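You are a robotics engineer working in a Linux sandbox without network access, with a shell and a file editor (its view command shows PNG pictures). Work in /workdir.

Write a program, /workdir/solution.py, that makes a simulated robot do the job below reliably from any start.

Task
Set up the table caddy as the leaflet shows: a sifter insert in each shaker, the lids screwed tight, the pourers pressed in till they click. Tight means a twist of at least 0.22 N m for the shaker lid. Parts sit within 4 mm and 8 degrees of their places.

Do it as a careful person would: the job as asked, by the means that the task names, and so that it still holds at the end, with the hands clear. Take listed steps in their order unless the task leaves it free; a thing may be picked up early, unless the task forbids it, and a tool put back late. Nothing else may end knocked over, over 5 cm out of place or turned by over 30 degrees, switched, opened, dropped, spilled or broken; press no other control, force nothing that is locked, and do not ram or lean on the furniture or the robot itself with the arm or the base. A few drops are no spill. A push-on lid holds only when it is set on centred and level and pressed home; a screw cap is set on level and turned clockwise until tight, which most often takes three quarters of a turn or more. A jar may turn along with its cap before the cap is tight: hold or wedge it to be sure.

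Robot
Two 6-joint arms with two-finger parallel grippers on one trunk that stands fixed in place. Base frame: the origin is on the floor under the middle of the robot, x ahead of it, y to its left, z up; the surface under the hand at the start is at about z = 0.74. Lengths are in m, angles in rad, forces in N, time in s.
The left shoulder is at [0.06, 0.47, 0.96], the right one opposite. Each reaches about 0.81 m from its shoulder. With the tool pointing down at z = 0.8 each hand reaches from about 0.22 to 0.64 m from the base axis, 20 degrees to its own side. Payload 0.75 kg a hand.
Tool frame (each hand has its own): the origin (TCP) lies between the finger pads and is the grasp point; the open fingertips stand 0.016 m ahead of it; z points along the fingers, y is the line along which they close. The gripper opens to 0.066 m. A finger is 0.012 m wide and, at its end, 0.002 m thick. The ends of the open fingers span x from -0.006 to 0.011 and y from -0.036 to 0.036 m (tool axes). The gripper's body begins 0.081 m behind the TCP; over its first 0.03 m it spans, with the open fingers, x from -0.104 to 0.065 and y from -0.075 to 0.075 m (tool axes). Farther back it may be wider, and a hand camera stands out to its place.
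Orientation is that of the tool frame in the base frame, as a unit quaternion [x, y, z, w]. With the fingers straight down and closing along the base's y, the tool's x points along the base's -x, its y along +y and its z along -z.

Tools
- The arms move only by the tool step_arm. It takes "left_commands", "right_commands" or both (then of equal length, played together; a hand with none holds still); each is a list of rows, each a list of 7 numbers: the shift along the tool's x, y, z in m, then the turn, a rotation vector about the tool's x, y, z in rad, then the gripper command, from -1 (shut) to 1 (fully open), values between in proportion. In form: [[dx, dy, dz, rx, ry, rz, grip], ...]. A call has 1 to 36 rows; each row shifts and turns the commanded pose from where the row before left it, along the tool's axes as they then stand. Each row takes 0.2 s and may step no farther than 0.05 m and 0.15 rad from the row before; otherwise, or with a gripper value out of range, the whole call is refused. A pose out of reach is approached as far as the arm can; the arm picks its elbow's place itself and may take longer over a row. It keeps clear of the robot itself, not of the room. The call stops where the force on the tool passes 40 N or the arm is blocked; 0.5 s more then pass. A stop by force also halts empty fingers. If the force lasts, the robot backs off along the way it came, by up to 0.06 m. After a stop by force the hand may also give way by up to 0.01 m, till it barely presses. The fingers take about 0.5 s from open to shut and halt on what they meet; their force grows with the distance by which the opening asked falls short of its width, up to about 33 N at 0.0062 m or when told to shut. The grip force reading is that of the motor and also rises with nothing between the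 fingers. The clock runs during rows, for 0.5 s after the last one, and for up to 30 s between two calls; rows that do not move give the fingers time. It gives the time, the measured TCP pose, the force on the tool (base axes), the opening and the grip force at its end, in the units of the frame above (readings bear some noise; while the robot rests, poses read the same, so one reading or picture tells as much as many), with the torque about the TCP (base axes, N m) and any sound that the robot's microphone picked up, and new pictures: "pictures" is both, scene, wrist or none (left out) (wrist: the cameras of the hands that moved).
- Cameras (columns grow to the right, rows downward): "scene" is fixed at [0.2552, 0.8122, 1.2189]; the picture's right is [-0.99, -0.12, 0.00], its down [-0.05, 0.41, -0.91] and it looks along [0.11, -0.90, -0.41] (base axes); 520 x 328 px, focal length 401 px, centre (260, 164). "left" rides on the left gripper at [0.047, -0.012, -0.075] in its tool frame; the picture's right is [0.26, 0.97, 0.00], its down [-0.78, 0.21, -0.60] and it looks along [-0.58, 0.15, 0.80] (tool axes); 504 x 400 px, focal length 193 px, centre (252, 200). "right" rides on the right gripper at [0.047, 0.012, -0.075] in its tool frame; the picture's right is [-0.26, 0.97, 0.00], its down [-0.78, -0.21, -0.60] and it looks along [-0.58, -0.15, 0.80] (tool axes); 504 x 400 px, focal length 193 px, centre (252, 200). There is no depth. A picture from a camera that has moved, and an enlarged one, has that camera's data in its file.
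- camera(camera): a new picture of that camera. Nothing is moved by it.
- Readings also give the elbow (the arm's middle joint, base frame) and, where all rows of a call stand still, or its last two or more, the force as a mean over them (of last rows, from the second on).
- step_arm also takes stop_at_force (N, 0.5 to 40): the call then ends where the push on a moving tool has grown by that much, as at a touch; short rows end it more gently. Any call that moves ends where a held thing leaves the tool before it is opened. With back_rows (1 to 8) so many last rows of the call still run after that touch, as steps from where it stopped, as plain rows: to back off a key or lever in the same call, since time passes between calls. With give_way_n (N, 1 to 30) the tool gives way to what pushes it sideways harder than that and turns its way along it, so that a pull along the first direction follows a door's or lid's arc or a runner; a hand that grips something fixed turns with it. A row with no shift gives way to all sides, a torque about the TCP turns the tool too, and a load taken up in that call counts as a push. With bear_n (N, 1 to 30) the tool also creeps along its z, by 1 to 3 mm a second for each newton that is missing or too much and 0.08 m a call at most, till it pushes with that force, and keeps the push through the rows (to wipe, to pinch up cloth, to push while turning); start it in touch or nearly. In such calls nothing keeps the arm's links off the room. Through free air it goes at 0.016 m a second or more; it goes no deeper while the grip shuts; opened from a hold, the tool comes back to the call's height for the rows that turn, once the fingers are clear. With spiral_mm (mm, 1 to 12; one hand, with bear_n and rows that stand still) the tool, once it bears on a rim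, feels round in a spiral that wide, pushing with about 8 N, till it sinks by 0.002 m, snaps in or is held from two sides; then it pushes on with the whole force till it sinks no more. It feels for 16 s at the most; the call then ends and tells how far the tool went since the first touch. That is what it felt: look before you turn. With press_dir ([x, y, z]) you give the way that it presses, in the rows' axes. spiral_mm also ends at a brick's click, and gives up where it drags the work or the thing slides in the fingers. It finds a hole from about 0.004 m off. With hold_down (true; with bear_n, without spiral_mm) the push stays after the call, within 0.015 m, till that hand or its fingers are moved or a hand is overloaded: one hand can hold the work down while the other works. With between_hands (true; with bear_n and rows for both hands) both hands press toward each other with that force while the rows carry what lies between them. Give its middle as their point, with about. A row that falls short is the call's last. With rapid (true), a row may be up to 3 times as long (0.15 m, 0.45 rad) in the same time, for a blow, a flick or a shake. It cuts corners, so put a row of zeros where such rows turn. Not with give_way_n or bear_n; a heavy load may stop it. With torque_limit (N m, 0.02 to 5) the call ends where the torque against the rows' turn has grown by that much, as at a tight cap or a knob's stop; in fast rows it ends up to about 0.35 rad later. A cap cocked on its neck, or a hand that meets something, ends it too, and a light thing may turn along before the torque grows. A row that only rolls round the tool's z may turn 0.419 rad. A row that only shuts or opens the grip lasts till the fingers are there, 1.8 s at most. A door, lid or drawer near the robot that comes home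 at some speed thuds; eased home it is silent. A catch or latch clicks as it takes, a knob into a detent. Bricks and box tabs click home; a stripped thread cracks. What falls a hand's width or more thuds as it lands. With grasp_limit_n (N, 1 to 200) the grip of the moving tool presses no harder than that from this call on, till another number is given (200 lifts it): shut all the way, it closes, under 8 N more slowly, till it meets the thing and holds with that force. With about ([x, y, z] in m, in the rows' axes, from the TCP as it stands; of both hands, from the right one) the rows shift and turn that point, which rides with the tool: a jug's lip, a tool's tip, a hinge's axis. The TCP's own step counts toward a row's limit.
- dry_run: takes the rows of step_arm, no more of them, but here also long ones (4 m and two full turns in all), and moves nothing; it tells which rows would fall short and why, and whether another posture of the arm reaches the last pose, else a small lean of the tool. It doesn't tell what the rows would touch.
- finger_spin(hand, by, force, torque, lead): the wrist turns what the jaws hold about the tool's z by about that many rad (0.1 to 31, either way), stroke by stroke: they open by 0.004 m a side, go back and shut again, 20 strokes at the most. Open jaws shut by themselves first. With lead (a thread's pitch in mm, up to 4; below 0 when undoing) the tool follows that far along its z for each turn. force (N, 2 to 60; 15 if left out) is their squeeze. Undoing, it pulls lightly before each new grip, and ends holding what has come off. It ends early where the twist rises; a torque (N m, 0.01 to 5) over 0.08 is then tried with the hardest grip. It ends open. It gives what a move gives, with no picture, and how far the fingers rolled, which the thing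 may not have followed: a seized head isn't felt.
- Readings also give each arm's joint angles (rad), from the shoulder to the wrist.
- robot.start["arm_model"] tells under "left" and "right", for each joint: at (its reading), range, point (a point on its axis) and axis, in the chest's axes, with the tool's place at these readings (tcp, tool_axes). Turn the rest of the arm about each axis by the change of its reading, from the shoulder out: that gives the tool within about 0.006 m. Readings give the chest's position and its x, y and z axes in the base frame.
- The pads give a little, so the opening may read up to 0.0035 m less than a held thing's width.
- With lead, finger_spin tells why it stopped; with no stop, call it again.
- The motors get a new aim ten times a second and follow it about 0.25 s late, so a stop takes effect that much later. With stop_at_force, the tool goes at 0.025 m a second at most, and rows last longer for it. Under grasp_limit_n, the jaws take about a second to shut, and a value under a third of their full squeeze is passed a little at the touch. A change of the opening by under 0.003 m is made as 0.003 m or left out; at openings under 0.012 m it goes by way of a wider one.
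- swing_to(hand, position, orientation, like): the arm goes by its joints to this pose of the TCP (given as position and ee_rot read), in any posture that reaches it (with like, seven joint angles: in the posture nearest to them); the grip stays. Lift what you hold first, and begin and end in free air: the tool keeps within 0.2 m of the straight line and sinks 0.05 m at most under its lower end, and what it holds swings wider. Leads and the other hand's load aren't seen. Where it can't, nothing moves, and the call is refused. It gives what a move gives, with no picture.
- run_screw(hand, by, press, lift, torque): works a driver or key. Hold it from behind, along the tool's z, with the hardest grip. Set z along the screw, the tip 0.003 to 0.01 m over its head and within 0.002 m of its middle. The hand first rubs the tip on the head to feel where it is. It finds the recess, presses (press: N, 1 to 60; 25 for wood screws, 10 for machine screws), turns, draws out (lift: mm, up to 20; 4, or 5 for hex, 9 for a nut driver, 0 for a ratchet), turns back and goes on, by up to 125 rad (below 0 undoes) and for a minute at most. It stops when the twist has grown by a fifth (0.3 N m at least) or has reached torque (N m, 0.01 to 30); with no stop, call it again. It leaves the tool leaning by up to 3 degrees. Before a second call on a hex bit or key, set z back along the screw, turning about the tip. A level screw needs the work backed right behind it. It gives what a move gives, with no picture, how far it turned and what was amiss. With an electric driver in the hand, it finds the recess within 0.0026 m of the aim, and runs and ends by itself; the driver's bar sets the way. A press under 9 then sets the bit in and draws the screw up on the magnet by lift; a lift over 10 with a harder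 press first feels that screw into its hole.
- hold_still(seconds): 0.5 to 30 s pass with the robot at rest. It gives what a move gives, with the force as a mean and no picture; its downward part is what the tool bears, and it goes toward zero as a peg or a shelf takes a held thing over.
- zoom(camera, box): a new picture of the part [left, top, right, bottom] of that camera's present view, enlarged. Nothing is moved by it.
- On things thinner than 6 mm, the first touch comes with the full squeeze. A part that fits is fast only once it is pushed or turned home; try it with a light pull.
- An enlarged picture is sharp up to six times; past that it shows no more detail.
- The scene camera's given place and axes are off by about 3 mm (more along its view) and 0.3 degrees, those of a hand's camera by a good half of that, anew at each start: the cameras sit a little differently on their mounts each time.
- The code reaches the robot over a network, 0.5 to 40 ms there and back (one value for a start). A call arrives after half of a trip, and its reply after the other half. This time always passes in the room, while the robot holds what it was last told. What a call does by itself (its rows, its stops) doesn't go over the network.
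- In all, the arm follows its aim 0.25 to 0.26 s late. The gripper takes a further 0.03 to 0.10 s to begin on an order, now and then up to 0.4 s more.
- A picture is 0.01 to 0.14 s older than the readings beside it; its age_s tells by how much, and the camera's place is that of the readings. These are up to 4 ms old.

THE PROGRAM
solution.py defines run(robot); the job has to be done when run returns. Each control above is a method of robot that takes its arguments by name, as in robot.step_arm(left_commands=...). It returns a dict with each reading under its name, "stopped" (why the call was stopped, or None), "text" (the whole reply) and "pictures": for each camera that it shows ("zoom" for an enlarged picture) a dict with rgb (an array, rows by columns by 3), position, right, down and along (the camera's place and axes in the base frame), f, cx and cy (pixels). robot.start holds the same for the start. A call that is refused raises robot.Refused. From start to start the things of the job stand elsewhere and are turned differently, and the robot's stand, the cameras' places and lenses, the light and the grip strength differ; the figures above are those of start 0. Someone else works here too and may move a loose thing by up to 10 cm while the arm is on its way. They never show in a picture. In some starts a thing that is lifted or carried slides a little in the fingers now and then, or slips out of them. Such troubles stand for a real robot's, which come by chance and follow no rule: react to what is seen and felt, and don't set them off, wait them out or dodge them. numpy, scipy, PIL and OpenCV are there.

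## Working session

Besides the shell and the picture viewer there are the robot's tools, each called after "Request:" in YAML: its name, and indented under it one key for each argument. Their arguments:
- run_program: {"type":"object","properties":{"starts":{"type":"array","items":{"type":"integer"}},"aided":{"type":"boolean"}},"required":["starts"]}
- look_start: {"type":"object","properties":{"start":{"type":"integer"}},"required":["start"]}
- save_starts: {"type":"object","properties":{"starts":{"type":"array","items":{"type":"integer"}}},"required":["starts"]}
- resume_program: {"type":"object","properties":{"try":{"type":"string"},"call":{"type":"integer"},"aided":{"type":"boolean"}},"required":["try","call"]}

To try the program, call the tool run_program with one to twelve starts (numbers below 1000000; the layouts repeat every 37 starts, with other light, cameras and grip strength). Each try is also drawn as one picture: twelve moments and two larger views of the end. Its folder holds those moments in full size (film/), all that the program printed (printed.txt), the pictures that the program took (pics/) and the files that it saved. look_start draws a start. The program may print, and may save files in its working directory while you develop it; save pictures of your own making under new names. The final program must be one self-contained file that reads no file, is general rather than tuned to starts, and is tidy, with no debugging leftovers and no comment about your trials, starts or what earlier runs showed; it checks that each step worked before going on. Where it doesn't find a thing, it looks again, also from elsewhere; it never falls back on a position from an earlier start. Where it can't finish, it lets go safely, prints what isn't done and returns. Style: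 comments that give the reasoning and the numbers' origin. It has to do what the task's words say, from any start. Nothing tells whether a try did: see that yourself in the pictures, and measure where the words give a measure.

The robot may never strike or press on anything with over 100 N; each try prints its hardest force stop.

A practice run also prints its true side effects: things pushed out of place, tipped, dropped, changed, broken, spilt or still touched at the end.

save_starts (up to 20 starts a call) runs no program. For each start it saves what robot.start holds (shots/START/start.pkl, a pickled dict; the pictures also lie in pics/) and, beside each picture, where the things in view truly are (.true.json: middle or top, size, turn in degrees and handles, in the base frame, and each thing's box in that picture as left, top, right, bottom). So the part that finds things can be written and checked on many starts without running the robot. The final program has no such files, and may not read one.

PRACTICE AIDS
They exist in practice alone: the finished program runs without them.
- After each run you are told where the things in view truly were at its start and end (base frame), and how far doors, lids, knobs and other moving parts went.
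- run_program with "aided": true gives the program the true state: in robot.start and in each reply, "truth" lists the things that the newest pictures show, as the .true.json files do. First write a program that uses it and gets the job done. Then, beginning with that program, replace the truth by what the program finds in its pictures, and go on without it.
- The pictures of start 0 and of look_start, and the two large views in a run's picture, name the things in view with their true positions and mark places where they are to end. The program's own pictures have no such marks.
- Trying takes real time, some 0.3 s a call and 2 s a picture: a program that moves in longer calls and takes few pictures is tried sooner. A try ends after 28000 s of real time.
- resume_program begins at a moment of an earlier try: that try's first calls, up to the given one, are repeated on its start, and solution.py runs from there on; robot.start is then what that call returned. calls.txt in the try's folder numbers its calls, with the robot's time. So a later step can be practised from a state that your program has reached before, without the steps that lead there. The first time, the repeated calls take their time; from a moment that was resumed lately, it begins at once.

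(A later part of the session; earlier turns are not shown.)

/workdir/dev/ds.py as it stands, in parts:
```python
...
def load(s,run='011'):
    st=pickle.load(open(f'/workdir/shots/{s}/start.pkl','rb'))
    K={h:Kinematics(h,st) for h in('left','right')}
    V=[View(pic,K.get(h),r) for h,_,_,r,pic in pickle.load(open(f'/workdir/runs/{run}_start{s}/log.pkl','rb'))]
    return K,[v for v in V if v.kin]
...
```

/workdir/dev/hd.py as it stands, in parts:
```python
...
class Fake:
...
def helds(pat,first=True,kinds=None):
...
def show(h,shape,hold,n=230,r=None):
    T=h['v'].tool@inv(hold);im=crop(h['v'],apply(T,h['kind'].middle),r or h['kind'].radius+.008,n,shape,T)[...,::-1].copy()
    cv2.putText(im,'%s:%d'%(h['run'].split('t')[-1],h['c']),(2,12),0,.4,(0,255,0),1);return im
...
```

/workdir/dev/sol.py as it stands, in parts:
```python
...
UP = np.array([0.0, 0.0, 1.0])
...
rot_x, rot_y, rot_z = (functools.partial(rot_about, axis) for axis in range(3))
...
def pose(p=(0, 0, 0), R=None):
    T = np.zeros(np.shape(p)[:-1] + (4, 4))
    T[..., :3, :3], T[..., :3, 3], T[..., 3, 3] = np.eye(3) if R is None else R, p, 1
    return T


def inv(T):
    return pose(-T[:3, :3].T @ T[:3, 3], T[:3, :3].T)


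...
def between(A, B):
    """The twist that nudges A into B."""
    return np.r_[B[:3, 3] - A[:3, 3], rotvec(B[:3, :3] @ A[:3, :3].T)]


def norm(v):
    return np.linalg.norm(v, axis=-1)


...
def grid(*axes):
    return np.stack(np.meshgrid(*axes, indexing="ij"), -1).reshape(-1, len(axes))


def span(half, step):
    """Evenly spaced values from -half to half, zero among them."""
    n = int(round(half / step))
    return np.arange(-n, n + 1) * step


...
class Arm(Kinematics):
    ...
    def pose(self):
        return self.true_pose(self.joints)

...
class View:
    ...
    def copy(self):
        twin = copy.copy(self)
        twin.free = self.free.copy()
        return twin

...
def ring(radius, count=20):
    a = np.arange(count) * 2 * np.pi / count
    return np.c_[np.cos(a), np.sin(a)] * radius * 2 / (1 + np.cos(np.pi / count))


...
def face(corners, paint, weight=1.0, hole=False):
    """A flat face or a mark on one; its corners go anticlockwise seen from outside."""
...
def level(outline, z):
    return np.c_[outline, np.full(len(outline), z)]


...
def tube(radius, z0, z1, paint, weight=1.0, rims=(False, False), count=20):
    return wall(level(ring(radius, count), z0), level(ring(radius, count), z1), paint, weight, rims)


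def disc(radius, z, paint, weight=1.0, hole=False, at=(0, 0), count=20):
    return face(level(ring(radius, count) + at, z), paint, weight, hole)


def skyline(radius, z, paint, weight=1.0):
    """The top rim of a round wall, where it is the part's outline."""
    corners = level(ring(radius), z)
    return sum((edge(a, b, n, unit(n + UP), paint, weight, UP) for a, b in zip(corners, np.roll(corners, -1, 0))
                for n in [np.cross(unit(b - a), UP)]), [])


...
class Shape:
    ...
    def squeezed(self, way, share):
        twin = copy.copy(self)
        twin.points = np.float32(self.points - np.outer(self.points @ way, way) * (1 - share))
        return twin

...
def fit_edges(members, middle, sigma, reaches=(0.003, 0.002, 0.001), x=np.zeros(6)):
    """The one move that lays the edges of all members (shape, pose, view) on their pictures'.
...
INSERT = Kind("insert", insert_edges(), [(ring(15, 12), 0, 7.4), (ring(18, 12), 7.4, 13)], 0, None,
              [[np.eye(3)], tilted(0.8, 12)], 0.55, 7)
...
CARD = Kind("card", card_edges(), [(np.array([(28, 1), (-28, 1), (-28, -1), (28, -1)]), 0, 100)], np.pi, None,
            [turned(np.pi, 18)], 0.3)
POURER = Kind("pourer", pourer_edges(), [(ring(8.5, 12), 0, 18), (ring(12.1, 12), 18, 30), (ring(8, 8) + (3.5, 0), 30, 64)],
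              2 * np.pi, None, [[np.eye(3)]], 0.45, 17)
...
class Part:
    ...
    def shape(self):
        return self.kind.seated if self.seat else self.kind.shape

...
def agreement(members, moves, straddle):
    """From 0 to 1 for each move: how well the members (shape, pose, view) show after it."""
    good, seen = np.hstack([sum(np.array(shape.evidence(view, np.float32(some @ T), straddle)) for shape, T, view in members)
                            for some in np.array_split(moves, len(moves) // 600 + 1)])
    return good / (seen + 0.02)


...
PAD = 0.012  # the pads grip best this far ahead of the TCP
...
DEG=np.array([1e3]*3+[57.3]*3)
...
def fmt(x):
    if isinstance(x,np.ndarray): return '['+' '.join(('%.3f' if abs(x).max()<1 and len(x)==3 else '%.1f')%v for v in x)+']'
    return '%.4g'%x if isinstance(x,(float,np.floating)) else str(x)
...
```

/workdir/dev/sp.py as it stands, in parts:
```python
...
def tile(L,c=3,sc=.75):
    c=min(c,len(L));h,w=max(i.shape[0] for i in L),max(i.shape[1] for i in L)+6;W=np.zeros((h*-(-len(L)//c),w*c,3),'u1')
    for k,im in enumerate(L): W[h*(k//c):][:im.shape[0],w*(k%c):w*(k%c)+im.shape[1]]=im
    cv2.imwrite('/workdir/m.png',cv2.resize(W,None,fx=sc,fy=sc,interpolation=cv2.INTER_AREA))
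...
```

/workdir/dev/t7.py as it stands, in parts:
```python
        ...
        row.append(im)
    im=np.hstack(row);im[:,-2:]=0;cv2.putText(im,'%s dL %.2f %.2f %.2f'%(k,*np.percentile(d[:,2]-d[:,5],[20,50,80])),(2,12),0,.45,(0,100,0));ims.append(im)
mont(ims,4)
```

```bash
cd /workdir; cat src/64_planning.py; cat dev/rp.py dev/t20.py; cat build.py; ls src
```

```text
# ---------------------------------------------------------------- planning
REGRASP = 4.0  # the cost of setting a part down on its way, to take it again
LID_OPENING = 0.056  # the lid is 0.046 wide


def free_spots(heights, radius, count):
    """Places on the board with nothing within a radius: roomy ones, and spread all over it."""
    clear = (abs(heights.plain - BOARD_Z) < 0.001).reshape(MAP_SHAPE)
    room = cv2.distanceTransform(clear.astype(np.uint8), cv2.DIST_L2, 5) * MAP_STEP
    places = level(MAP_CORNER + (np.argwhere(room > radius) + 0.5) * MAP_STEP, BOARD_Z)
    room, apart, spots = room[room > radius], np.full(len(places), 0.1), []
    while len(spots) < count and apart.max(initial=0) > 0.03:
        spots.append(places[(apart * np.minimum(room, 0.07) * (apart > 0.03)).argmax()])
        apart = np.minimum(apart, norm(places - spots[-1]))
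    return np.array(spots).reshape(-1, 3)


def put_downs(world, heights, kind, stance=None):
    """Poses in which a part can wait, upright unless a stance is given. Small parts can also wait on
    the caddy, which often takes up all the room that both hands reach."""
    pockets = [world.caddy @ pose([*PLACES[k.name][:2], -POCKET_DEPTH]) for k in CRUETS if world.is_free(k.name)]
    upright, more = stance is None, []
    if kind is CARD and upright:  # from corner to corner of a pocket, leaning on its rim
        poses = [T @ pose(R=R @ rot_z(np.pi / 4) @ rot_x(0.19)) for T in pockets for R in turned(2 * np.pi, 4)]
        return np.reshape(poses, (-1, 4, 4))
    if kind is POURER and upright:
        poses = [T @ pose(R=R) for k, T in world.holders if k is POURER for R in turned(2 * np.pi, 12)
                 if all(norm(p.pose[:3, 3] - T[:3, 3]) > 0.015 for p in world.of(POURER))]
        return np.reshape(poses, (-1, 4, 4))
    if kind is POT and upright:
        more = pockets
    if kind in (LID, INSERT) and upright:  # where the walls between the pockets meet the back wall
        more = [world.caddy @ pose([x, 0.06, 0]) for x in (-0.07, 0, 0.07)]
    stance = turned(kind.period or 1, 4 if kind.period else 1) if upright else stance
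    spots = free_spots(heights, norm(kind.hull[:, :2]).max() + 0.005, 20 if kind.period else 40)
    poses = np.vstack([resting(kind, R, spots) for R in stance])
    poses = poses[[past_edge(world.board, BOARD_SIZE, apply(T, kind.hull)).max() < -0.006 for T in poses]]
    more = np.reshape(more, (-1, 4, 4))
    return np.vstack([poses[heights.room(poses, body_points(kind), -0.002) > 1],
                      more[heights.room(more, body_points(kind), -POCKET_DEPTH - 0.002) > 1]])


class Leg:
    """One carry: this arm takes the part by a grasp and brings it to a seat, or to a pose on the board."""

    def __init__(self, cost, part, arm, hold, width, goal, seat=None):
        self.cost, self.part, self.arm, self.hold, self.width = cost, part, arm, hold, width
        self.goal, self.seat = goal, seat


class Planner:
    """Finds the cheapest way for a part to a seat, with up to two stops on the way."""

    def __init__(self, world, arms):
        self.world, self.arms, self.known = world, arms, {}

    def remember(self, key, compute):
            self.known[key] = compute()

    def taking(self, part):
        def compute():
            heights = self.world.heights(part, *(part.seat.under if part.seat else []))
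            cost, turn = cheapest(grasp_efforts(self.arms, heights, part.kind, part.pose[None])[0])
            grasps = GRASPS[part.kind]
            tools = part.pose @ grasps.poses[np.arange(len(grasps.cost)), turn]
            for T in part.failed:  # try another way than one that went wrong
                cost = cost + 3 * np.exp(-norm(tools[..., :3, :3] - T[:3, :3]).sum(-1))
            return cost + grasps.cost, turn
        return self.remember(part, compute)

    def seat_efforts(self, seat, heights, turn=np.eye(4)):
        """The hand needs room at the seat, and also while the part is tipped on its way in."""
        cost = grasp_efforts(self.arms, heights, seat.kind, (seat.pose @ turn)[None])[0]
        for a, arm in enumerate(self.arms):
            T = tipped(seat, arm, rise=-EASING[seat.kind][3]) @ turn
            cost[a] = np.maximum(cost[a], grasp_efforts([arm], heights, seat.kind, T[None], backs=(0,))[0, 0])
        return cost + GRASPS[seat.kind].seat_cost[:, None]

    def seating(self, seat, *others):
        """With `others`, as it will be once those seats are filled."""
        def compute():
            extra = [Part(s.kind, s.pose) for s in others]
            self.world.parts += extra
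            heights = self.world.heights(*seat.under)
            del self.world.parts[len(self.world.parts) - len(extra):]
            return cheapest(self.seat_efforts(seat, heights))
        return self.remember((seat, others), compute)

    def least(self, seat, *others):
        return (self.seating(seat, *others)[0] + GRASPS[seat.kind].cost).min()

    def stops(self, part, seats):
        """Poses to set a part down at, the seat of each if any, and their grasps' costs and turns."""
        kind, lying = part.kind, bool(abs(part.pose[2, 2]) < 0.3)
        rolled = bool(lying and kind.period == np.pi / 2 and abs(part.pose[2, :2]).min() > 0.4)

        def compute():
            heights, poses = self.world.heights(), []
            # A lying part may first have to be turned round, to be taken from its top end.
            for stance in [None] + lying * [[R @ rot_z(np.pi / 4 * rolled) for R in tilted(np.pi / 2, 12)]]:
                poses += list(put_downs(self.world, heights, kind, stance))
            stops, cost = [(T, None) for T in poses], grasp_efforts(self.arms, heights, kind, np.reshape(poses, (-1, 4, 4)))
            for seat in seats if kind is POURER else []:  # it can wait loosely in any cruet, turned any way
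                heights, turns = self.world.heights(*seat.under), [pose(R=R) for R in turned(2 * np.pi, 12)]
                stops += [(seat.pose @ turn, seat) for turn in turns]
                cost = np.vstack([cost, [self.seat_efforts(seat, heights, turn) for turn in turns]])
            return stops, *cheapest(cost)
        return self.remember((id(GRASPS[kind]), lying, rolled), compute)

    def first_leg(self, part, seat, seats):
        """The first carry of the best way, with the whole way's cost; None if there is none."""
        grasps = GRASPS[part.kind]
        take, take_turn = self.taking(part)
        put, put_turn = self.seating(seat)

        def leg(costs, turns, goal, to):
            a, g = np.unravel_index(costs.argmin(), costs.shape)
            hold = grasps.poses[g, take_turn[a, g]]
            # The part's frame is turned by one of its equal turns, so that the hold stays the same.
            return Leg(costs[a, g], part, self.arms[a], hold, grasps.width[g],
                       goal @ grasps.poses[g, turns[a, g]] @ inv(hold), to)

        best = leg(take + put, put_turn, seat.pose, seat)
        if best.cost > REGRASP + 1 and np.isfinite(take.min() + put.min()):
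            stops, cost, turn = self.stops(part, seats)
            if stops:
                onward = (cost + grasps.cost + put).min((1, 2)) + REGRASP
                if ((take + cost).min((1, 2)) + onward).min() > 3 * REGRASP:
                    onward = np.minimum(onward, (cost + grasps.cost + (cost + onward[:, None, None]).min(0)).min((1, 2)) + REGRASP)
                total = take + cost + onward[:, None, None]
                k = total.min((1, 2)).argmin()
                best = min(best, leg(total[k], turn[k], *stops[k]), key=lambda leg: leg.cost)
        return best if np.isfinite(best.cost) else None

    def next_leg(self, pairs):
        """Of these (part, seat) pairs, the one to go on with: a cheap one, and before all one whose
        seat would be hard to get at once the others are filled."""
        seats = list(dict.fromkeys(seat for _, seat in pairs))
        empty = [s for s in seats if s.occupant is None]
        legs = []
        for part, seat in pairs:
            leg = self.first_leg(part, seat, empty) if seat.occupant in (None, part) else None
            if leg:
                now, last = self.least(seat), self.least(seat, *(s for s in empty if s is not seat))
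                legs.append((min(leg.cost, 8) - 2 * min(last - now, 8) - 20 * bool(part.seat), leg))
        return min(legs, key=lambda pair: pair[0], default=(0, None))[1]


# How a part is eased in: it is tipped, its lowest point dips into the mouth, slides to the
# mouth's wall, which centres it, and then it is set upright. The numbers are the distance of
# that point from the axis, the angle, how far inside the wall it dips, how deep, and how far
# it is pushed past the wall. A lid goes over its neck, so its lowest point starts outside.
EASING = {**dict.fromkeys(SHAKERS, (0.030, 0.15, 0.003, 0.003, 0.002)),
          **dict.fromkeys(CRUETS, (0.030, 0.12, 0.003, 0.003, 0.002)),
          POT: (0.015, 0.2, 0.003, 0.003, 0.002), INSERT: (0.015, 0.15, 0.002, 0.002, 0.0015),
          LID: (0.020, 0.2, -0.002, 0.006, 0.0015), CARD: (0.028, 0.2, 0.005, 0.004, 0.002),
          POURER: (0.008, 0.15, 0.002, 0.002, 0.001)}


def low_side(seat, arm):
    """A part is tipped towards the shoulder, since a soft arm that presses down drifts the other
    way; a bottle over its nearest corner, the card over its nearer end."""
    mouth = seat.mouth
    turn = heading(arm.shoulder - mouth[:3, 3]) - heading(mouth[:, 0])
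    if seat.kind.period == np.pi / 2:
        turn -= wrap(turn - np.pi / 4, np.pi / 2)
    elif seat.kind is CARD:
        turn -= wrap(turn, np.pi)
    return compass(heading(mouth[:, 0]) + turn)


def tipped(seat, arm, share=1.0, slide=0.0, rise=0.0, mouth=None):
    """The part's pose over its seat, tipped by a share of its angle, then slid and raised."""
    reach, angle = EASING[seat.kind][:2]
    mouth, side = seat.mouth if mouth is None else mouth, low_side(seat, arm)
    low = mouth[:3, 3] + side * reach
    return pose(low + side * slide + UP * rise, rot(np.cross(UP, side) * angle * share)) @ pose(-low) @ mouth


def twist_plan(world, arms, lid):
    """The arm and the run of tool poses, clockwise from above, for the strokes that turn a lid.
    A long run needs few strokes, and an upright hand turns by its wrist alone."""
    heights, best = world.heights(lid, *lid.seat.under), (np.inf, None, None)
    for arm, holds in itertools.product(arms, GRASPS[LID].poses[:, ::-1]):
        tools = lid.pose @ holds
        cost = effort(arm, heights, tools, LID_OPENING)
        cost[~(norm(arm.inverse(tools) - arm.inverse(np.roll(tools, 1, 0))) < 1)] = np.inf  # the wrist's range ends there
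        entry = effort(arm, heights, tools, LID_OPENING, (0.02, 0.045, STAND_OFF))
        for first, count in itertools.product(range(len(tools)), range(3, 11)):
            run = (first + np.arange(count)) % len(tools)
            total = cost[run].max() + entry[run].max() / 2 + 16 / (count - 1) + 2 * (1 + tools[0, 2, 2]) + holds[0, 2, 0] / 2
            if total < best[0]:
                best = total, arm, holds[run]
    return best[1:]


def seats_cost(world, arms, caddy):
    """What the empty seats will cost, each in its turn, with the caddy at this pose."""
    model, costs = World(world.board, caddy), []
    model.leaflet = world.leaflet
    for seats, real_seats in zip(model.steps, world.steps):
        costs += [Planner(model, arms).least(seat) for seat, real in zip(seats, real_seats) if not real.filled]
        for seat in seats:
            model.parts.append(Part(seat.kind, seat.pose))
            model.parts[-1].seat = seat
    return np.minimum(costs, 30)


def wall_grasp(world, arms, shift):
    """The cost, arm, tool pose and width for sliding the caddy by a wall between two empty pockets.
    The pull should pass near its middle, or it turns."""
    heights, best = world.heights(caddy_top=-POCKET_DEPTH), (np.inf, None, None, 0)
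    for one, other in itertools.combinations([k.name for k in SHAKERS + CRUETS if world.is_free(k.name)], 2):
        a, b = (apply(world.caddy, [*PLACES[name][:2], -0.009]) for name in (one, other))
        if norm(b - a) < 0.075:
            tools = np.array([pose((a + b) / 2) @ grasp(0, heading(b - a) + side * np.pi / 2, lean)
                              for side in (1, -1) for lean in span(0.6, 0.15)])
            lever = abs(np.cross((a + b) / 2 - world.caddy[:3, 3], unit(shift))[2])
            for arm in arms:
                cost = 60 * lever + 3 * (1 + tools[:, 2, 2]) + np.maximum(
                    *(effort(arm, heights, pose(by) @ tools, 0.04, (0, 0.03, STAND_OFF)) for by in (0 * shift, shift)))
                best = min(best, (cost.min(), arm, tools[cost.argmin()], norm(b - a) - PLACES[one][2]), key=lambda g: g[0])
    return best


def slide_plan(world, arms):
    """At the board's far edge some seats are out of easy reach. Returns the shift that helps most,
    and the grasp for it; or None. The caddy stays within 0.038 m of where it stood."""
    now = seats_cost(world, arms, world.caddy)
    if now.max(initial=0) < 6:
        return None
    heights, best, plan = world.heights(caddy_top=BOARD_Z - CADDY_Z), now.sum() - 4, None
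    foot = level(rectangle(0, 0, *CADDY_SIZE, 0.008)[0][:, :2], BOARD_Z - CADDY_Z + 0.003)
    for far, way in grid([0.025, 0.038], np.pi + span(1.2, 0.4)):
        shift = (world.first_caddy - world.caddy)[:3, 3] + far * compass(way)
        path = pose(np.outer(np.linspace(0.2, 1, 9), shift)) @ world.caddy
        if norm(shift) > 0.012 and heights.room(path, foot).min() > 0:
            cost, *hold = wall_grasp(world, arms, shift)
            if np.isfinite(cost):
                cost = cost / 2 + seats_cost(world, arms, path[-1]).sum()
                if cost < best:
                    best, plan = cost, (shift, *hold)
    return plan
from viz import *
import sol,os,re
from sp import files,tile
def ck(run,c):
    n=max(int(f) for f in os.listdir(f'/workdir/runs/{run}/ck') if int(f)<c);return loadck(f'/workdir/runs/{run}/ck/{n}')
def vw(run,c,arm,gap):
    f=files(run)[c];p=json.load(open(f[:-3]+'json'));p['rgb']=np.array(Image.open(f).convert('RGB'))
    v=View(p);v.kin=arm;v.joints=arm.inverse(v.given@inv(arm.mount));v.T=v.true_pose();v.mask_fingers(gap);v.tool=arm.true_pose(v.joints);return v
def legs(run):
    out=[]
    for l in open(f'/workdir/runs/{run}/log.txt'):
        w=l.split()
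        if len(w)>2 and w[2]=='LEG':
            m=re.match(r'(\d+) \S+ LEG (.*) (left|right) (\S+) (\S+) (\S+) (\S+) \[(.*?)\] (.*) \[(.*)\]',l);g=m.groups()
            out.append(dict(c=int(g[0]),kind=KN[g[1]],arm=g[2],w=float(g[4]),z=float(g[5]),lean=float(g[6]),p=np.array(g[7].split(),float),seat=g[8],ev=[]))
        elif out and len(w)>2 and w[0].isdigit(): out[-1]['ev'].append((int(w[0]),w[2],l))
    return out
def over(v,shape,T,col=(255,0,255)):
    im=v.rgb.copy();w=shape.showing(apply(inv(T),v.eye)[None])[0]>.2
    A,B=(v.project(apply(T,shape.points[w]+s*shape.along[w])) for s in(-.001,.001))
    for a,b in zip(A,B): cv2.line(im,tuple(np.clip(a*8,-9e3,9e3).astype(int)),tuple(np.clip(b*8,-9e3,9e3).astype(int)),col,1,cv2.LINE_AA,3)
    return im[...,::-1].copy()
from rp import *
class Fake:
    def __init__(s,v,kind,hold,gap,w): s.pose,s.hold,s.load,s.gap,s.width=v.tool,hold,Part(kind,np.eye(4)),gap,w
run=sys.argv[1];L=[]
for c in map(int,sys.argv[2:]):
    leg=[l for l in legs(run) if l['c']<c][-1];job=ck(run,leg['c']+1);W=job.world;arm=[a for a in job.arms if a.name==leg['arm']][0]
    v=vw(run,c,arm,.035);v2=vw(run,c+2,arm,.035);k=leg['kind']
    m,hold=locate_held(Fake(v,k,grasp(leg['z'],0,leg['lean']),.035,leg['w']),v)
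    seat=[s for st in W.steps for s in st if s.kind is k and s.name==leg['seat']][0]
    P=Part(k,v.tool@inv(hold));W.parts.append(P)
    m2,cad=locate_caddy(W,[v2],seat.mouth[:3,3]);sh=seat.below.occupant;T=cad@inv(W.caddy)@sh.pose
    print(c,m,m2,fmt(between(W.caddy,cad)*DEG))
    for u in(v,v2):
        im=over(u,k.shape,P.pose,(0,255,0));u.rgb=im[...,::-1].copy();im=over(u,sh.shape,T);u.rgb=im[...,::-1].copy();L.append(over(u,CADDY,cad,(0,0,255)))
tile(L,2,1.1)
import glob,sys,re
def build(out='solution.py',dev=True,resume=None,extra=()):
    s='\n\n'.join(open(f).read() for f in sorted(glob.glob('/workdir/src/*.py')))
    if dev: s+='\n\n'+open('/workdir/dev/dev.py').read().replace('RESUME=None','RESUME=%r'%resume)+''.join(open(f).read() for f in extra)
    else: s=''.join(l for l in s.splitlines(True) if not l.rstrip().endswith('#D'))
    open('/workdir/'+out,'w').write(s)
if __name__=='__main__':
    build('dev/sol.py');a=sys.argv[1:]
    build('solution.py',a!=['final'],next((x for x in a if '/ck/' in x),None),[x for x in a if x.endswith('.py')])
10_geometry.py
20_kinematics.py
25_arm.py
30_views.py
40_calibration.py
50_shapes.py
55_kinds.py
58_world.py
60_finding.py
61_watching.py
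62_hand.py
63_routes.py
64_planning.py
70_job.py
```

```bash
cd /workdir; cat src/60_finding.py src/63_routes.py; cat dev/dev.py; cat dev/viz.py dev/sp.py dev/ed.py
```

```text
# ---------------------------------------------------------------- finding the parts
SEARCH_STEP = 0.007


def resting(kind, R, places):
    """Poses with the part's middle over these places (x, y, level), its lowest point on the level."""
    poses = np.tile(pose(R=R), (len(places), 1, 1))
    poses[:, :3, 3] = places - np.r_[(R @ kind.middle)[:2], (kind.hull @ R[2]).min()]
    return poses


def paint_maps(views, paint):
    for v in views:
        like = likeness(v.small - v.kin.cast, *paint_table([paint])[:5]) * v.free[::4, ::4]
        n = int(0.05 * v.f) | 1  # about a bottle's width, from a survey's distance
        yield np.minimum(cv2.blur(like, (n, n)), 0.04)


def hide(views, solids):
    """Takes what is already known out of the pictures, so that it is not found again as something else."""
    for v in views:
        for corners in solids:
            if (apply(inv(v.T), corners)[:, 2] > 0.02).all():
                cv2.fillConvexPoly(v.free, cv2.convexHull(np.round(v.project(corners)).astype(np.int32)), 0)


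def table_cells(board):
    """Places on the board and on the table round it, from its front edge and the wall on."""
    return apply(board, grid(np.arange(-0.21, 0.39, SEARCH_STEP), np.arange(-0.6, 0.6, SEARCH_STEP), [0])) * [1, 1, 0]


def keyed(kind, views, cells, area):
    """The cells, of this many m2, in whose neighbourhood the views show most of a kind's key paint."""
    middles, votes = cells + UP * (BOARD_Z + 0.03), 0
    chosen = sharpest(views, middles, 8)
    for v, patch, used in zip(views, paint_maps(views, kind.key), chosen):
        votes = votes + used * sample(patch, v.project(middles) / 4)
    return cells[np.argsort(-votes / (chosen.sum(0) + 0.5))[:int(area / SEARCH_STEP ** 2)]]


def places_for(kind, stance, world, cells):
    """The cells where a part may rest in this stance, each with the height of what bears it."""
    board, tray = past_edge(world.board, BOARD_SIZE, cells), past_edge(world.tray, TRAY_SIZE, cells)
    upright = stance[0][2, 2]
    if kind in (CARD, POURER) and upright > 0.99:  # these stand only in their holders
        return cells[tray < 0] + UP * TRAY_Z
    if kind in (LID, INSERT) and 0.1 < upright < 0.99:
        return cells[abs(board - 0.005) < 0.012] + UP * TABLE_Z
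    rim = 0.012 if kind is INSERT else 0  # the tray's white corners would pass for inserts
    return np.vstack([cells[tray < -rim] + UP * TRAY_Z, cells[(board < 0.005) & (tray > rim)] + UP * BOARD_Z,
                      cells[board > 0] + UP * TABLE_Z])


def polish(kind, views, T, far, turn, step):
    """The best pose on a fine grid near T, then fitted to the edges; and its match."""
    middle = apply(T, kind.middle)
    views = [v for v, good in zip(views, sharpest(views, middle[None], 8)) if good[0]]
    if not views:
        return 0.0, T
    shifts = grid(span(far, step), span(far, step), [0])
    poses = np.vstack([np.tile(pose(middle, rot_z(yaw)) @ pose(-middle) @ T, (len(shifts), 1, 1)) for yaw in span(turn, 0.08)])
    poses[:, :3, 3] += np.tile(shifts, (len(poses) // len(shifts), 1))
    T = poses[kind.shape.match(views, poses, 1.3 * step).argmax()]
    tilt = 0.08 if 0.1 < abs(T[2, 2]) < 0.99 else 1e-4  # only a leaning part is free in its tilt
    T = kind.shape.fit(views, T, [0.004, 0.004, 0.002, tilt, tilt, 0.06 if turn else 1e-4])
    return kind.shape.match(views, T[None], 0.002)[0] * (0.93 if tilt > 0.01 else 1), T  # it fits more easily


def sightings(kind, stance, views, places, count):
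    """The best few places for one stance, as (match, pose)."""
    if not len(places):
        return []
    poses = np.vstack([resting(kind, R, places) for R in stance])
    poses = poses[np.argsort(-kind.sketch.match(views, poses, 0.004, 4))[:150 * count]]
    scores = kind.shape.match(views, poses, 0.004)
    middles = poses[:, :3, :3] @ kind.middle + poses[:, :3, 3]
    # A standing pourer's heading shows only in its thin spout, which the wide search cannot see.
    found, turn = [], 0.16 if len(stance) > 1 else np.pi if kind is POURER else 0
    for _ in range(count):
        k = scores.argmax()
        if scores[k] > 0.1:
            found.append(polish(kind, views, poses[k], 0.005, turn, 0.0025))
        scores[norm(middles - middles[k]) < 0.025] = 0
    return found


def look_round(kind, views, world, middle, far):
    """The best (match, pose) in any stance within `far` of a place."""
    cells = grid(span(far, SEARCH_STEP), span(far, SEARCH_STEP), [0]) + middle * [1, 1, 0]
    found = [f for stance in kind.stances
             for f in sightings(kind, stance, views, places_for(kind, stance, world, cells), 1)]
    return max(found, key=lambda f: f[0], default=(0.0, None))


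def find_tray(views, world):
    """The tray is the one large patch on the board that is neither yellow nor wood."""
    corner, shape, step = np.array([0.15, -0.8]), (175, 375), 0.004
    grey = from_above(views, [~np.logical_or(*board_and_wood(v)) for v in views], TRAY_Z, corner, shape, step)
    cells = grid(corner[0] + np.arange(shape[0]) * step, corner[1] + np.arange(shape[1]) * step, [0])
    grey *= (past_edge(world.board, BOARD_SIZE, cells) < -0.01).reshape(shape)
    tray = best_box(grey, corner, step, TRAY_SIZE, span(np.pi / 2, 0.04))
    return None if tray is None else flat_pose(*tray, TRAY_Z)


def find_leaflet(views, world):
    """It stands behind the board and faces the robot."""
    poses = np.array([world.board @ flat_pose(*t, TABLE_Z - BOARD_Z)
                      for t in grid(np.arange(0.16, 0.3, 0.008), span(0.2, 0.008), span(0.24, 0.04))])
    return LEAFLET.fit(views, poses[LEAFLET.match(views, poses, 0.006).argmax()],
                       [0.005, 0.005, 1e-4, 1e-4, 1e-4, 0.03], (0.006, 0.003))


def find_parts(views, world, near=None, far=0.0):
    """Adds the parts that the world still lacks, and returns faint sightings of any not found.

    Standing parts on the board come first, being quick to find; the search widens for the rest."""
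    views = [v.copy() for v in views]
    hide(views, [world.caddy_solid()] + [s for p in world.parts for s in p.solids]
         + [apply(world.leaflet, on_leaflet(-212, 212, 0, 303) / 1000)])
    cells, faint = table_cells(world.board), []
    if near is not None:
        cells = cells[norm(cells[:, :2] - near[:2]) < far]
    for wide in (False, True):
        for kind, count in WANTED.items():
            missing = count - len(world.of(kind))
            if not missing:
                continue
            some = cells if wide else cells[past_edge(world.board, BOARD_SIZE, cells) < 0.01]
            some = keyed(kind, views, some, 0.06) if kind.key and len(some) else some
            seen = [f for stance in kind.stances[:None if wide else 1]
                    for f in sightings(kind, stance, views, places_for(kind, stance, world, some), missing + 1)]
            for match, T in sorted(seen, key=lambda f: -f[0]):
                middle = apply(T, kind.middle)
                if not missing or match < 0.5 * kind.sure or not any(v.sees(middle) for v in views):
                    continue
                match, T = max(polish(kind, views, T, 0, 0, 0.002), look_round(kind, views, world, middle, 0.007),
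                               key=lambda f: f[0])
                if match > kind.sure:
                    world.parts.append(Part(kind, T))
                    world.parts[-1].match = match  #D
                    hide(views, world.parts[-1].solids)
                    missing -= 1
                elif wide:
                    faint.append((match / kind.sure, kind, middle))
    return sorted((f for f in faint if f[1] in world.lacking), key=lambda f: -f[0])
# ---------------------------------------------------------------- ways through the air
# What a second of travel costs beyond itself while it keeps none, one, ... or all of the MARGINS.
RISK = np.array([300, 40, 12, 3, 0])
# A joint's change counts as this many seconds for each rad, at the speed of Arm.travel.
PACE = np.array([2.7, 2.5, 2.0, 1.0, 1.3, 1.3])


def side_pose(arm, x, y, z, yaw=0.0, lean=0.0, towards=0.0):
    """A pose of the right hand, y counted outward; for the left hand, its mirror image."""
    return pose([x, -arm.side * y, z], tool_axes(arm.side * yaw, lean, arm.side * towards))


def route(arm, heights, start, goal, body):
    """The poses to travel through, each with the speed on the way to it. They are chosen from
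    poses above the two ends; a stretched arm can only rise if it also draws in."""
    poses = [start, goal, side_pose(arm, 0.36, 0.25, 1.1)]
    for T in (start, goal):
        inward = unit((arm.shoulder - T[:3, 3]) * [1, 1, 0])
        poses += [shifted(T, rise * (UP + k * inward)) for rise in (0.035, 0.08, 0.14, 0.21) for k in (0, 0.6, 1.4)]
    poses = np.array(poses)
    poses = poses[np.isfinite(strain(arm, poses)) | (np.arange(len(poses)) < 2)]
    q = arm.inverse(poses)
    cost = norm((q[:, None] - q) * PACE) + 0.8  # each call ends with a pause
    risks = {}
    while True:  # only the stretches of the best way so far are checked
        before, way = dijkstra(cost, indices=1, return_predecessors=True)[1], [0]
        while way[-1] != 1:
            way.append(before[way[-1]])
        stretches = list(zip(way, way[1:]))
        if all(s in risks for s in stretches):
            return [(poses[j], 0.4 if risks[i, j] else 1.0) for i, j in stretches]
        for i, j in set(stretches) - set(risks):
            forearms, tools = arm.links(np.linspace(q[i], q[j], int(10 * cost[i, j]))[1:-1])
            kept = np.minimum(heights.room(tools, body, 0.015), heights.room(forearms, FOREARM_BODY, 0.015))
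            risks[i, j] = risks[j, i] = RISK[kept].mean() * (cost[i, j] - 0.8)
            cost[i, j] = cost[j, i] = cost[i, j] + risks[i, j]


def viewpoints(arms, heights, target, count, distance=0.2):
    """A few (arm, tool pose) from which a place shows clear of things and fingers, from different sides."""
    ray = unit(np.array([-0.15, 0, 1]))  # in tool axes: in the upper half of the picture
    R = np.array([tool_axes(towards + turn, lean, towards) for towards in np.arange(12) * np.pi / 6
                  for lean in (0.1, 0.35, 0.65) for turn in (0, 0.8, -0.8, 1.6, -1.6, np.pi)] * 3)
    far = np.repeat(distance * np.array([0.8, 1.1, 1.5]), len(R) // 3)
    looks = R @ ray
    sight = target - looks[:, None] * np.linspace(0.035, far, 20).T[..., None]
    blocked = (heights.plain[heights.cells(sight[..., 0], sight[..., 1])] > sight[..., 2]).any(1)
    poses = np.array([pose(target - looks * far[:, None] - R @ arm.mount[:3, 3], R) for arm in arms])
    cost = np.array([effort(arm, heights, T, FULL_GAP, (-0.03, 0)) for arm, T in zip(arms, poses)])
    cost += 8 * blocked + 2 * far / distance
    chosen = []
    while len(chosen) < count and np.isfinite(cost.min()):
        a, k = np.unravel_index(cost.argmin(), cost.shape)
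        chosen.append((arms[a], poses[a, k]))
        cost += 6 * np.exp(-(norm(looks - looks[k]) / 0.5) ** 2)
        cost[a] -= 0.5  # a change of arms takes time
    return sorted(chosen, key=lambda c: c[0].name)
import pickle,os,sys,io,time,traceback,warnings
warnings.simplefilter('ignore');cv2.setNumThreads(1)
DEG=np.array([1e3]*3+[57.3]*3)
class Spy:
    def __init__(s,r,n=0): s.r,s.n,s.start,s.Refused,s.t,s.pics=r,n,r.start,r.Refused,0,0
    def __getattr__(s,k):
        def f(**a):
            s.n+=1;o=getattr(s.r,k)(**a);s.t=o.get('time',s.t);s.pics+=k in('camera','zoom')
            if o.get('stopped') or o.get('heard'): note('!!',k,o.get('stopped'),o.get('heard'))
            return o
        return f
def fmt(x):
    if isinstance(x,np.ndarray): return '['+' '.join(('%.3f' if abs(x).max()<1 and len(x)==3 else '%.1f')%v for v in x)+']'
    return '%.4g'%x if isinstance(x,(float,np.floating)) else str(x)
def note(*a):
    if SPY: open('log.txt','a').write('%d %.0f '%(SPY.n,SPY.t)+' '.join(map(fmt,a))+'\n')
SPY=None
class Pk(pickle.Pickler):
    def persistent_id(s,o): return o.name if isinstance(o,Kind) else 'robot' if isinstance(o,Spy) else ('cls',o.__name__) if isinstance(o,type) and o.__name__ in('Job','Arm','World','Part','Seat') else None
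class Up(pickle.Unpickler):
    def persistent_load(s,i): return SPY if i=='robot' else globals()[i[1]] if isinstance(i,tuple) else next(k for k in WANTED if k.name==i)
def checkpoint(job):
    if SPY:
        os.makedirs('ck',exist_ok=True);Pk(open('ck/%d'%SPY.n,'wb')).dump(job);note('ck cpu %.0f'%time.process_time())
def loadck(f): return Up(open(f,'rb')).load()
RESUME=None
def run(robot):
    global SPY
    SPY=Spy(robot)
    try:
        if RESUME: SPY.n=int(RESUME.split('/')[-1]);job=loadck('/workdir/runs/'+RESUME)
        else: job=Job(SPY)
        job.work()
    except Exception as e: print('EXC',repr(e),[(f.name,f.lineno) for f in traceback.extract_tb(e.__traceback__)][1:][-5:]);note('EXC',traceback.format_exc())
    print('t %.0f cpu %.0f'%(SPY.t,time.process_time()),sum('TROUBLE' in l for l in open('log.txt')),'troubles')
from ds import *
def crop(v,p,r,n=180,shape=None,T=None,col=(255,0,255)):
    uv=v.project(p);k=n/2/(r/v.pixel_size(p))
    M=np.array([[k,0,n/2-k*uv[0]],[0,k,n/2-k*uv[1]]]);im=cv2.warpAffine(v.rgb,M,(n,n),flags=cv2.INTER_CUBIC)
    if shape is not None:
        w=shape.showing(apply(inv(T),v.eye)[None])[0]>.2
        A,B=(v.project(apply(T,shape.points[w]+s*shape.along[w]))*k+M[:,2] for s in(-.0012,.0012))
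        for a,b in zip(A,B): cv2.line(im,tuple(np.clip(a*8,-9e3,9e3).astype(int)),tuple(np.clip(b*8,-9e3,9e3).astype(int)),col,1,cv2.LINE_AA,3)
    return im
def best(V,p,n=8):
    near=[v for v,g in zip(V,sharpest(V,p[None],n)) if g[0]];near.sort(key=lambda v:norm(p-v.eye)/v.f);return near
KN={k.name:k for k in WANTED}
import sys,glob,cv2,numpy as np,os,functools
@functools.cache
def files(run):
    d='/workdir/runs/'+run;F=sorted((f for f in glob.glob(d+'/pics/*.png') if '/000_' not in f),key=lambda f:int(os.path.basename(f).split('_')[0]))
    C=[int(l.split()[0]) for l in open(d+'/calls.txt') if l.split()[-1] in('zoom','camera')]
    return dict(zip(C[len(C)-len(F):],F))
def tile(L,c=3,sc=.75):
    c=min(c,len(L));h,w=max(i.shape[0] for i in L),max(i.shape[1] for i in L)+6;W=np.zeros((h*-(-len(L)//c),w*c,3),'u1')
    for k,im in enumerate(L): W[h*(k//c):][:im.shape[0],w*(k%c):w*(k%c)+im.shape[1]]=im
    cv2.imwrite('/workdir/m.png',cv2.resize(W,None,fx=sc,fy=sc,interpolation=cv2.INTER_AREA))
if __name__=='__main__':
    L=[]
    for a in sys.argv[1:]:
        if 'start' in a: run=a;continue
        im=cv2.imread(files(run)[int(a)]);cv2.putText(im,a,(4,16),0,.55,(255,0,255),1);L.append(im)
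    tile(L)
def sub(f,a,b):
    f='/workdir/src/'+f;s=open(f).read();assert s.count(a)==1,(f,a,s.count(a));open(f,'w').write(s.replace(a,b))
def cut(f,a,b,new):
    "replace from a up to (not including) b; b=None: to the end"
    f='/workdir/src/'+f;s=open(f).read();assert s.count(a)==1,(f,a,s.count(a));i=s.index(a);j=len(s) if b is None else s.index(b,i+1);open(f,'w').write(s[:i]+new+s[j:])
```

```bash
cd /workdir/dev; export OMP_NUM_THREADS=1 OPENBLAS_NUM_THREADS=1; cd ..; python3 build.py; cd dev; python3 hd.py 037,039 insert; cp ../m.png ../m1.png;  python3 hd.py 037,039 toothpicks card lid; 
```

```text
43
35
```

View /workdir/m1.png

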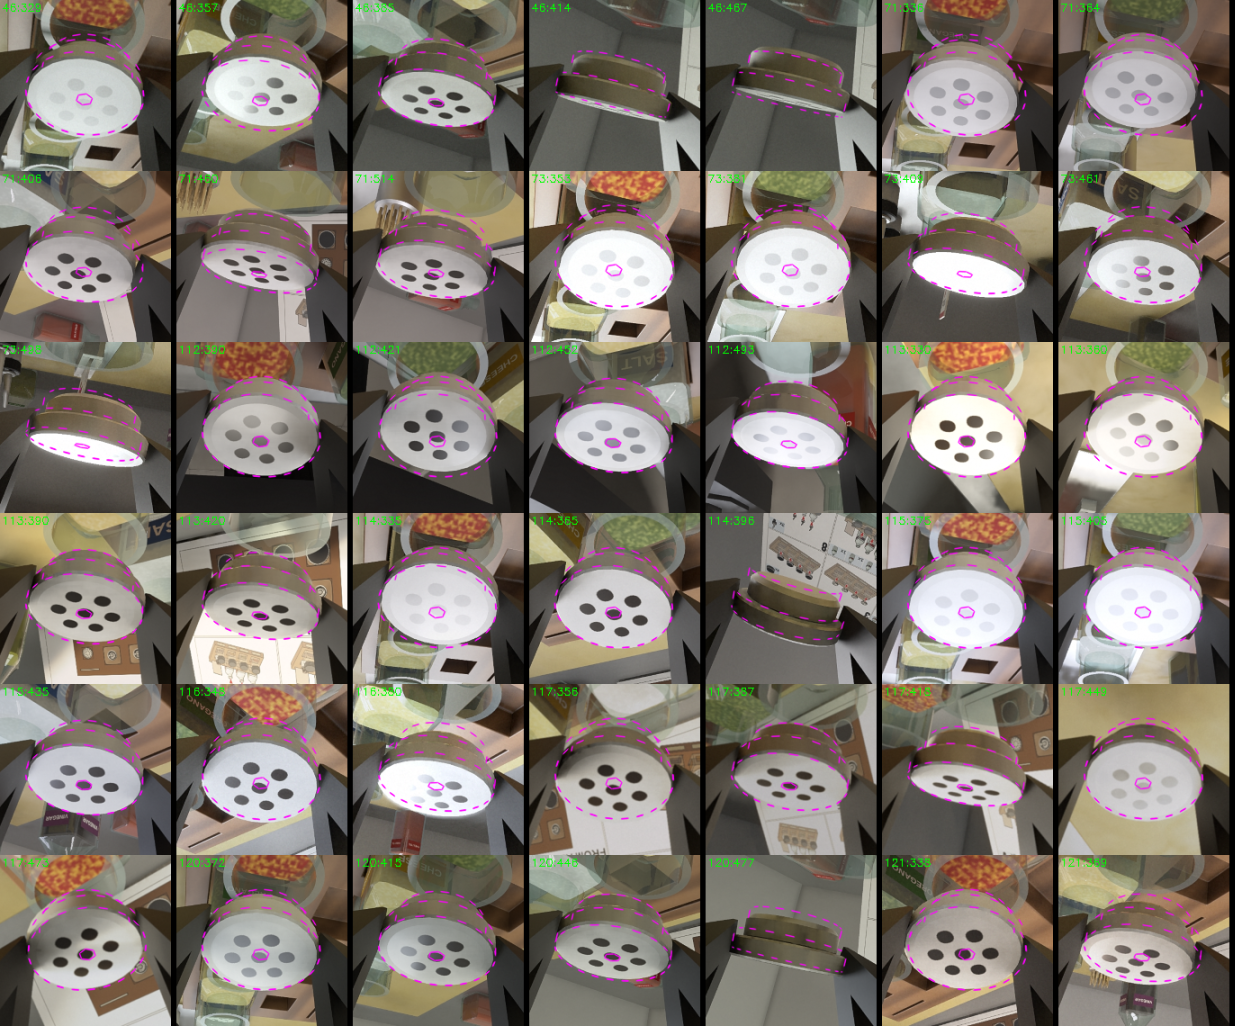

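View /workdir/m.png

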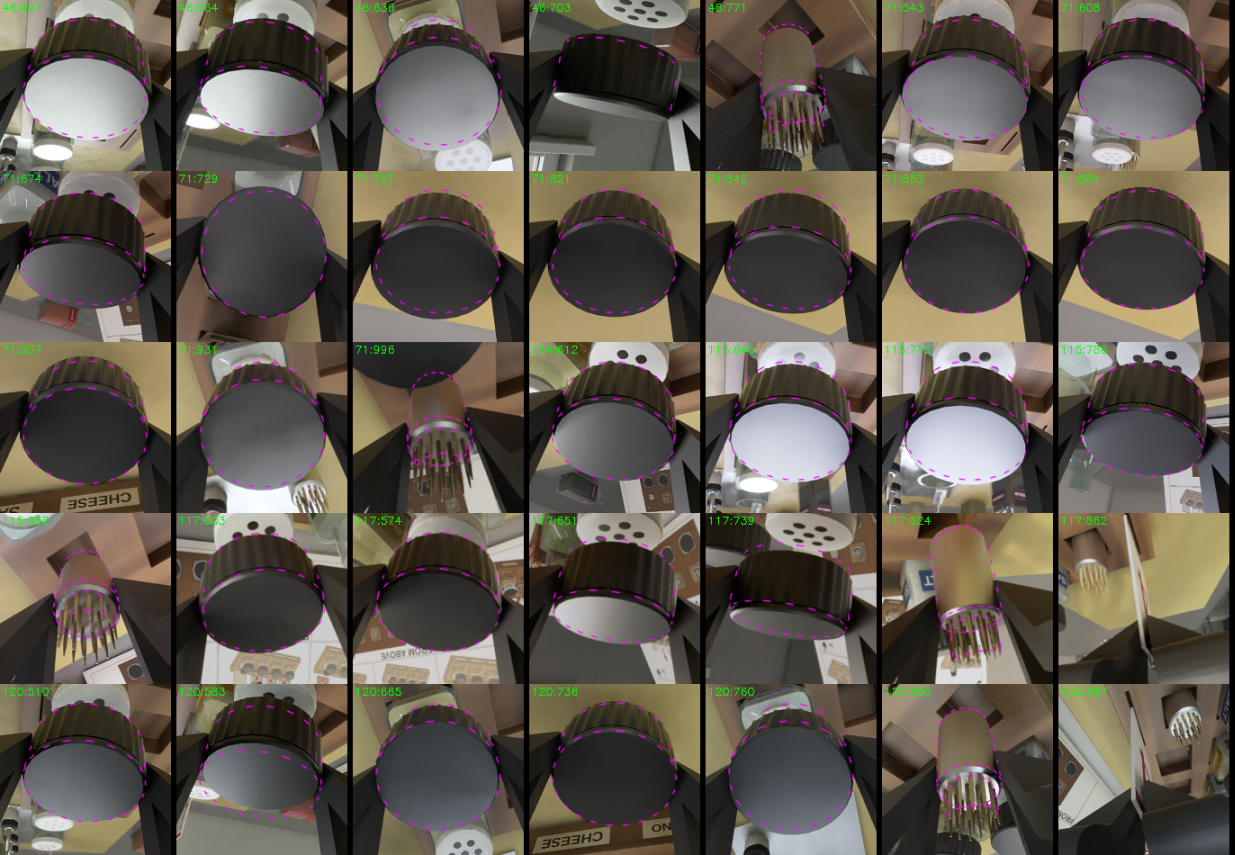

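```bash
cd /workdir/dev; export OMP_NUM_THREADS=1 OPENBLAS_NUM_THREADS=1
cat > t22.py <<'E'
from hd import *
import pickle,sys
def ins():
    return (tube(18,7.4,12.2,"mirror",0.7,(True,False))+disc(18,12.6,"white",1.0)+skyline(18.1,12.6,"mirror",.7)
            +tube(15,0.5,7.4,"mirror",0.7,(True,False))+face(level(ring(15),0)[::-1],"mirror",0.5))
HELD={INSERT:Shape(ins())}
def locate_held(arm,views,lam=.05):
    kind=arm.load.kind;T=inv(arm.hold);shape=HELD.get(kind,kind.shape)
    F=pose(UP*PAD,rot_y(np.arctan2(T[0,2],T[2,2])))
    views=[v.copy() for v in views]
    for v in views: v.T=inv(v.tool@F)@v.T
    if kind is POURER: shape=shape.squeezed(T[1,:3],min(arm.gap/arm.width,1))
    T=inv(F)@T
    members=[(shape,T,v) for v in views]
    tw=grid(span(.01,.002),[0],span(.012,.002),[0],span(.5,.05),[0])
    moves=pose(tw[:,:3],Rotation.from_rotvec(tw[:,3:]).as_matrix())
    sc=agreement(members,moves,.002)
    d2=((tw/[.0025,1,.0025,1,.05,1])**2).sum(1)
    pr=sc-lam*np.log1p(d2);k=pr.argmax()
    near=d2[k]<3
    if near:
        move=fit_edges(members,np.zeros(3),[.0015,.001,.0015,.012,.015,.012])
    else:
        move=fit_edges([(s,moves[k]@T,v) for s,T,v in members],np.zeros(3),[.0015,.001,.0015,.012,.04,.012],(.002,.001))@moves[k]
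    return agreement(members,move[None],.002)[0],inv(F@move@T),near,sc[d2<3].max(),sc[k]
if __name__=='__main__':
    rng=np.random.default_rng(0);L=[];R={}
    for h in helds('037,039',True,sys.argv[2:]):
        if h['kind'] is CARD: continue
        f=Fake(h['v'],h['kind'],h['hold'],h['gap'],h['w']);lam=float(sys.argv[1])
        m,hold,near,s0,s1=locate_held(f,[h['v']],lam)
        e=between(inv(h['hold']),inv(hold))*DEG
        errs=[]
        for d,a in((.005,0),(.008,0),(.002,.2)):
            f.hold=pose(UP*d*rng.choice([-1,1]))@hold@pose(UP*PAD)@pose(R=rot_y(a*rng.choice([-1,1])))@pose(-UP*PAD)
            m2,h2,*_=locate_held(f,[h['v']],lam);errs.append(norm((inv(h2)-inv(hold))[:3,3])*1e3)
        name=h['kind'].name if h['kind'].period!=np.pi/2 else 'bottle'
        R.setdefault(name,[]).append([m,near,*abs(e),*(np.array(errs)<2)])
        if not near or norm(e[:3])>3.5:
            print(h['run'],h['c'],h['kind'].name,'%.2f %.2f %.2f'%(m,s0,s1),fmt(e));L.append(show(h,HELD.get(h['kind'],h['kind'].shape),hold,190))
    for k,r in R.items(): print(k,len(r),np.round(np.mean(r,0),2),'min m %.2f'%min(x[0] for x in r))
    if L: tile(L[:28],7,.9)
E
time python3 t22.py .05
```

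```text
037_start46 2337 vinegar 0.65 0.62 0.66 [2.2 -0.4 -4.8 0.6 1.1 0.2]
037_start46 2461 chilli oil 0.70 0.76 0.76 [-0.7 0.7 4.1 0.3 -2.1 0.5]
037_start71 364 insert 0.79 0.74 0.74 [-0.1 -0.7 3.5 0.2 0.9 -0.1]
037_start71 543 lid 0.75 0.69 0.69 [1.6 -0.8 -3.2 0.2 -1.3 -0.1]
037_start71 797 lid 0.81 0.80 0.78 [-0.4 -1.0 -3.5 -0.2 -1.2 0.0]
037_start73 1285 vinegar 0.78 0.74 0.77 [3.1 -1.2 -5.0 0.1 2.4 -0.3]
037_start73 1484 olive oil 0.60 0.57 0.60 [4.3 -0.0 1.4 0.0 1.8 -0.4]
039_start113 299 salt 0.38 0.33 0.41 [4.6 -1.1 3.5 0.3 2.5 -0.6]
039_start113 420 insert 0.59 0.43 0.63 [3.6 -0.1 -12.3 -0.0 -4.0 0.0]
039_start115 858 toothpicks 0.59 0.41 0.61 [-17.7 0.0 1.2 -0.2 -17.9 -0.0]
039_start117 824 toothpicks 0.43 0.45 0.54 [3.2 -0.7 -3.9 0.1 8.4 -0.0]
039_start118 223 oregano 0.40 0.33 0.41 [-3.4 -0.8 -4.4 0.1 0.3 -0.2]
039_start120 244 cheese 0.37 0.28 0.45 [2.5 0.5 8.0 -0.5 -5.7 0.0]
039_start120 327 salt 0.70 0.68 0.75 [-0.1 0.7 -3.2 -0.7 -0.8 -0.2]
039_start120 1012 chilli oil 0.63 0.20 0.66 [-52.6 1.9 30.3 -1.4 -29.4 0.7]
bottle 91 [0.58 0.91 1.43 0.63 1.58 0.32 1.   0.24 0.25 0.4  0.38] min m 0.11
insert 43 [0.68 0.98 0.95 0.5  1.06 0.12 0.53 0.07 0.58 0.4  0.26] min m 0.41
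lid 28 [0.71 1.   0.78 0.53 1.53 0.13 0.82 0.05 0.68 0.71 0.54] min m 0.52
toothpicks 5 [0.49 0.6  4.7  0.4  1.69 0.18 5.57 0.04 0.2  0.   0.2 ] min m 0.43
real	0m31.226s
user	0m23.993s
sys	0m5.332s
```

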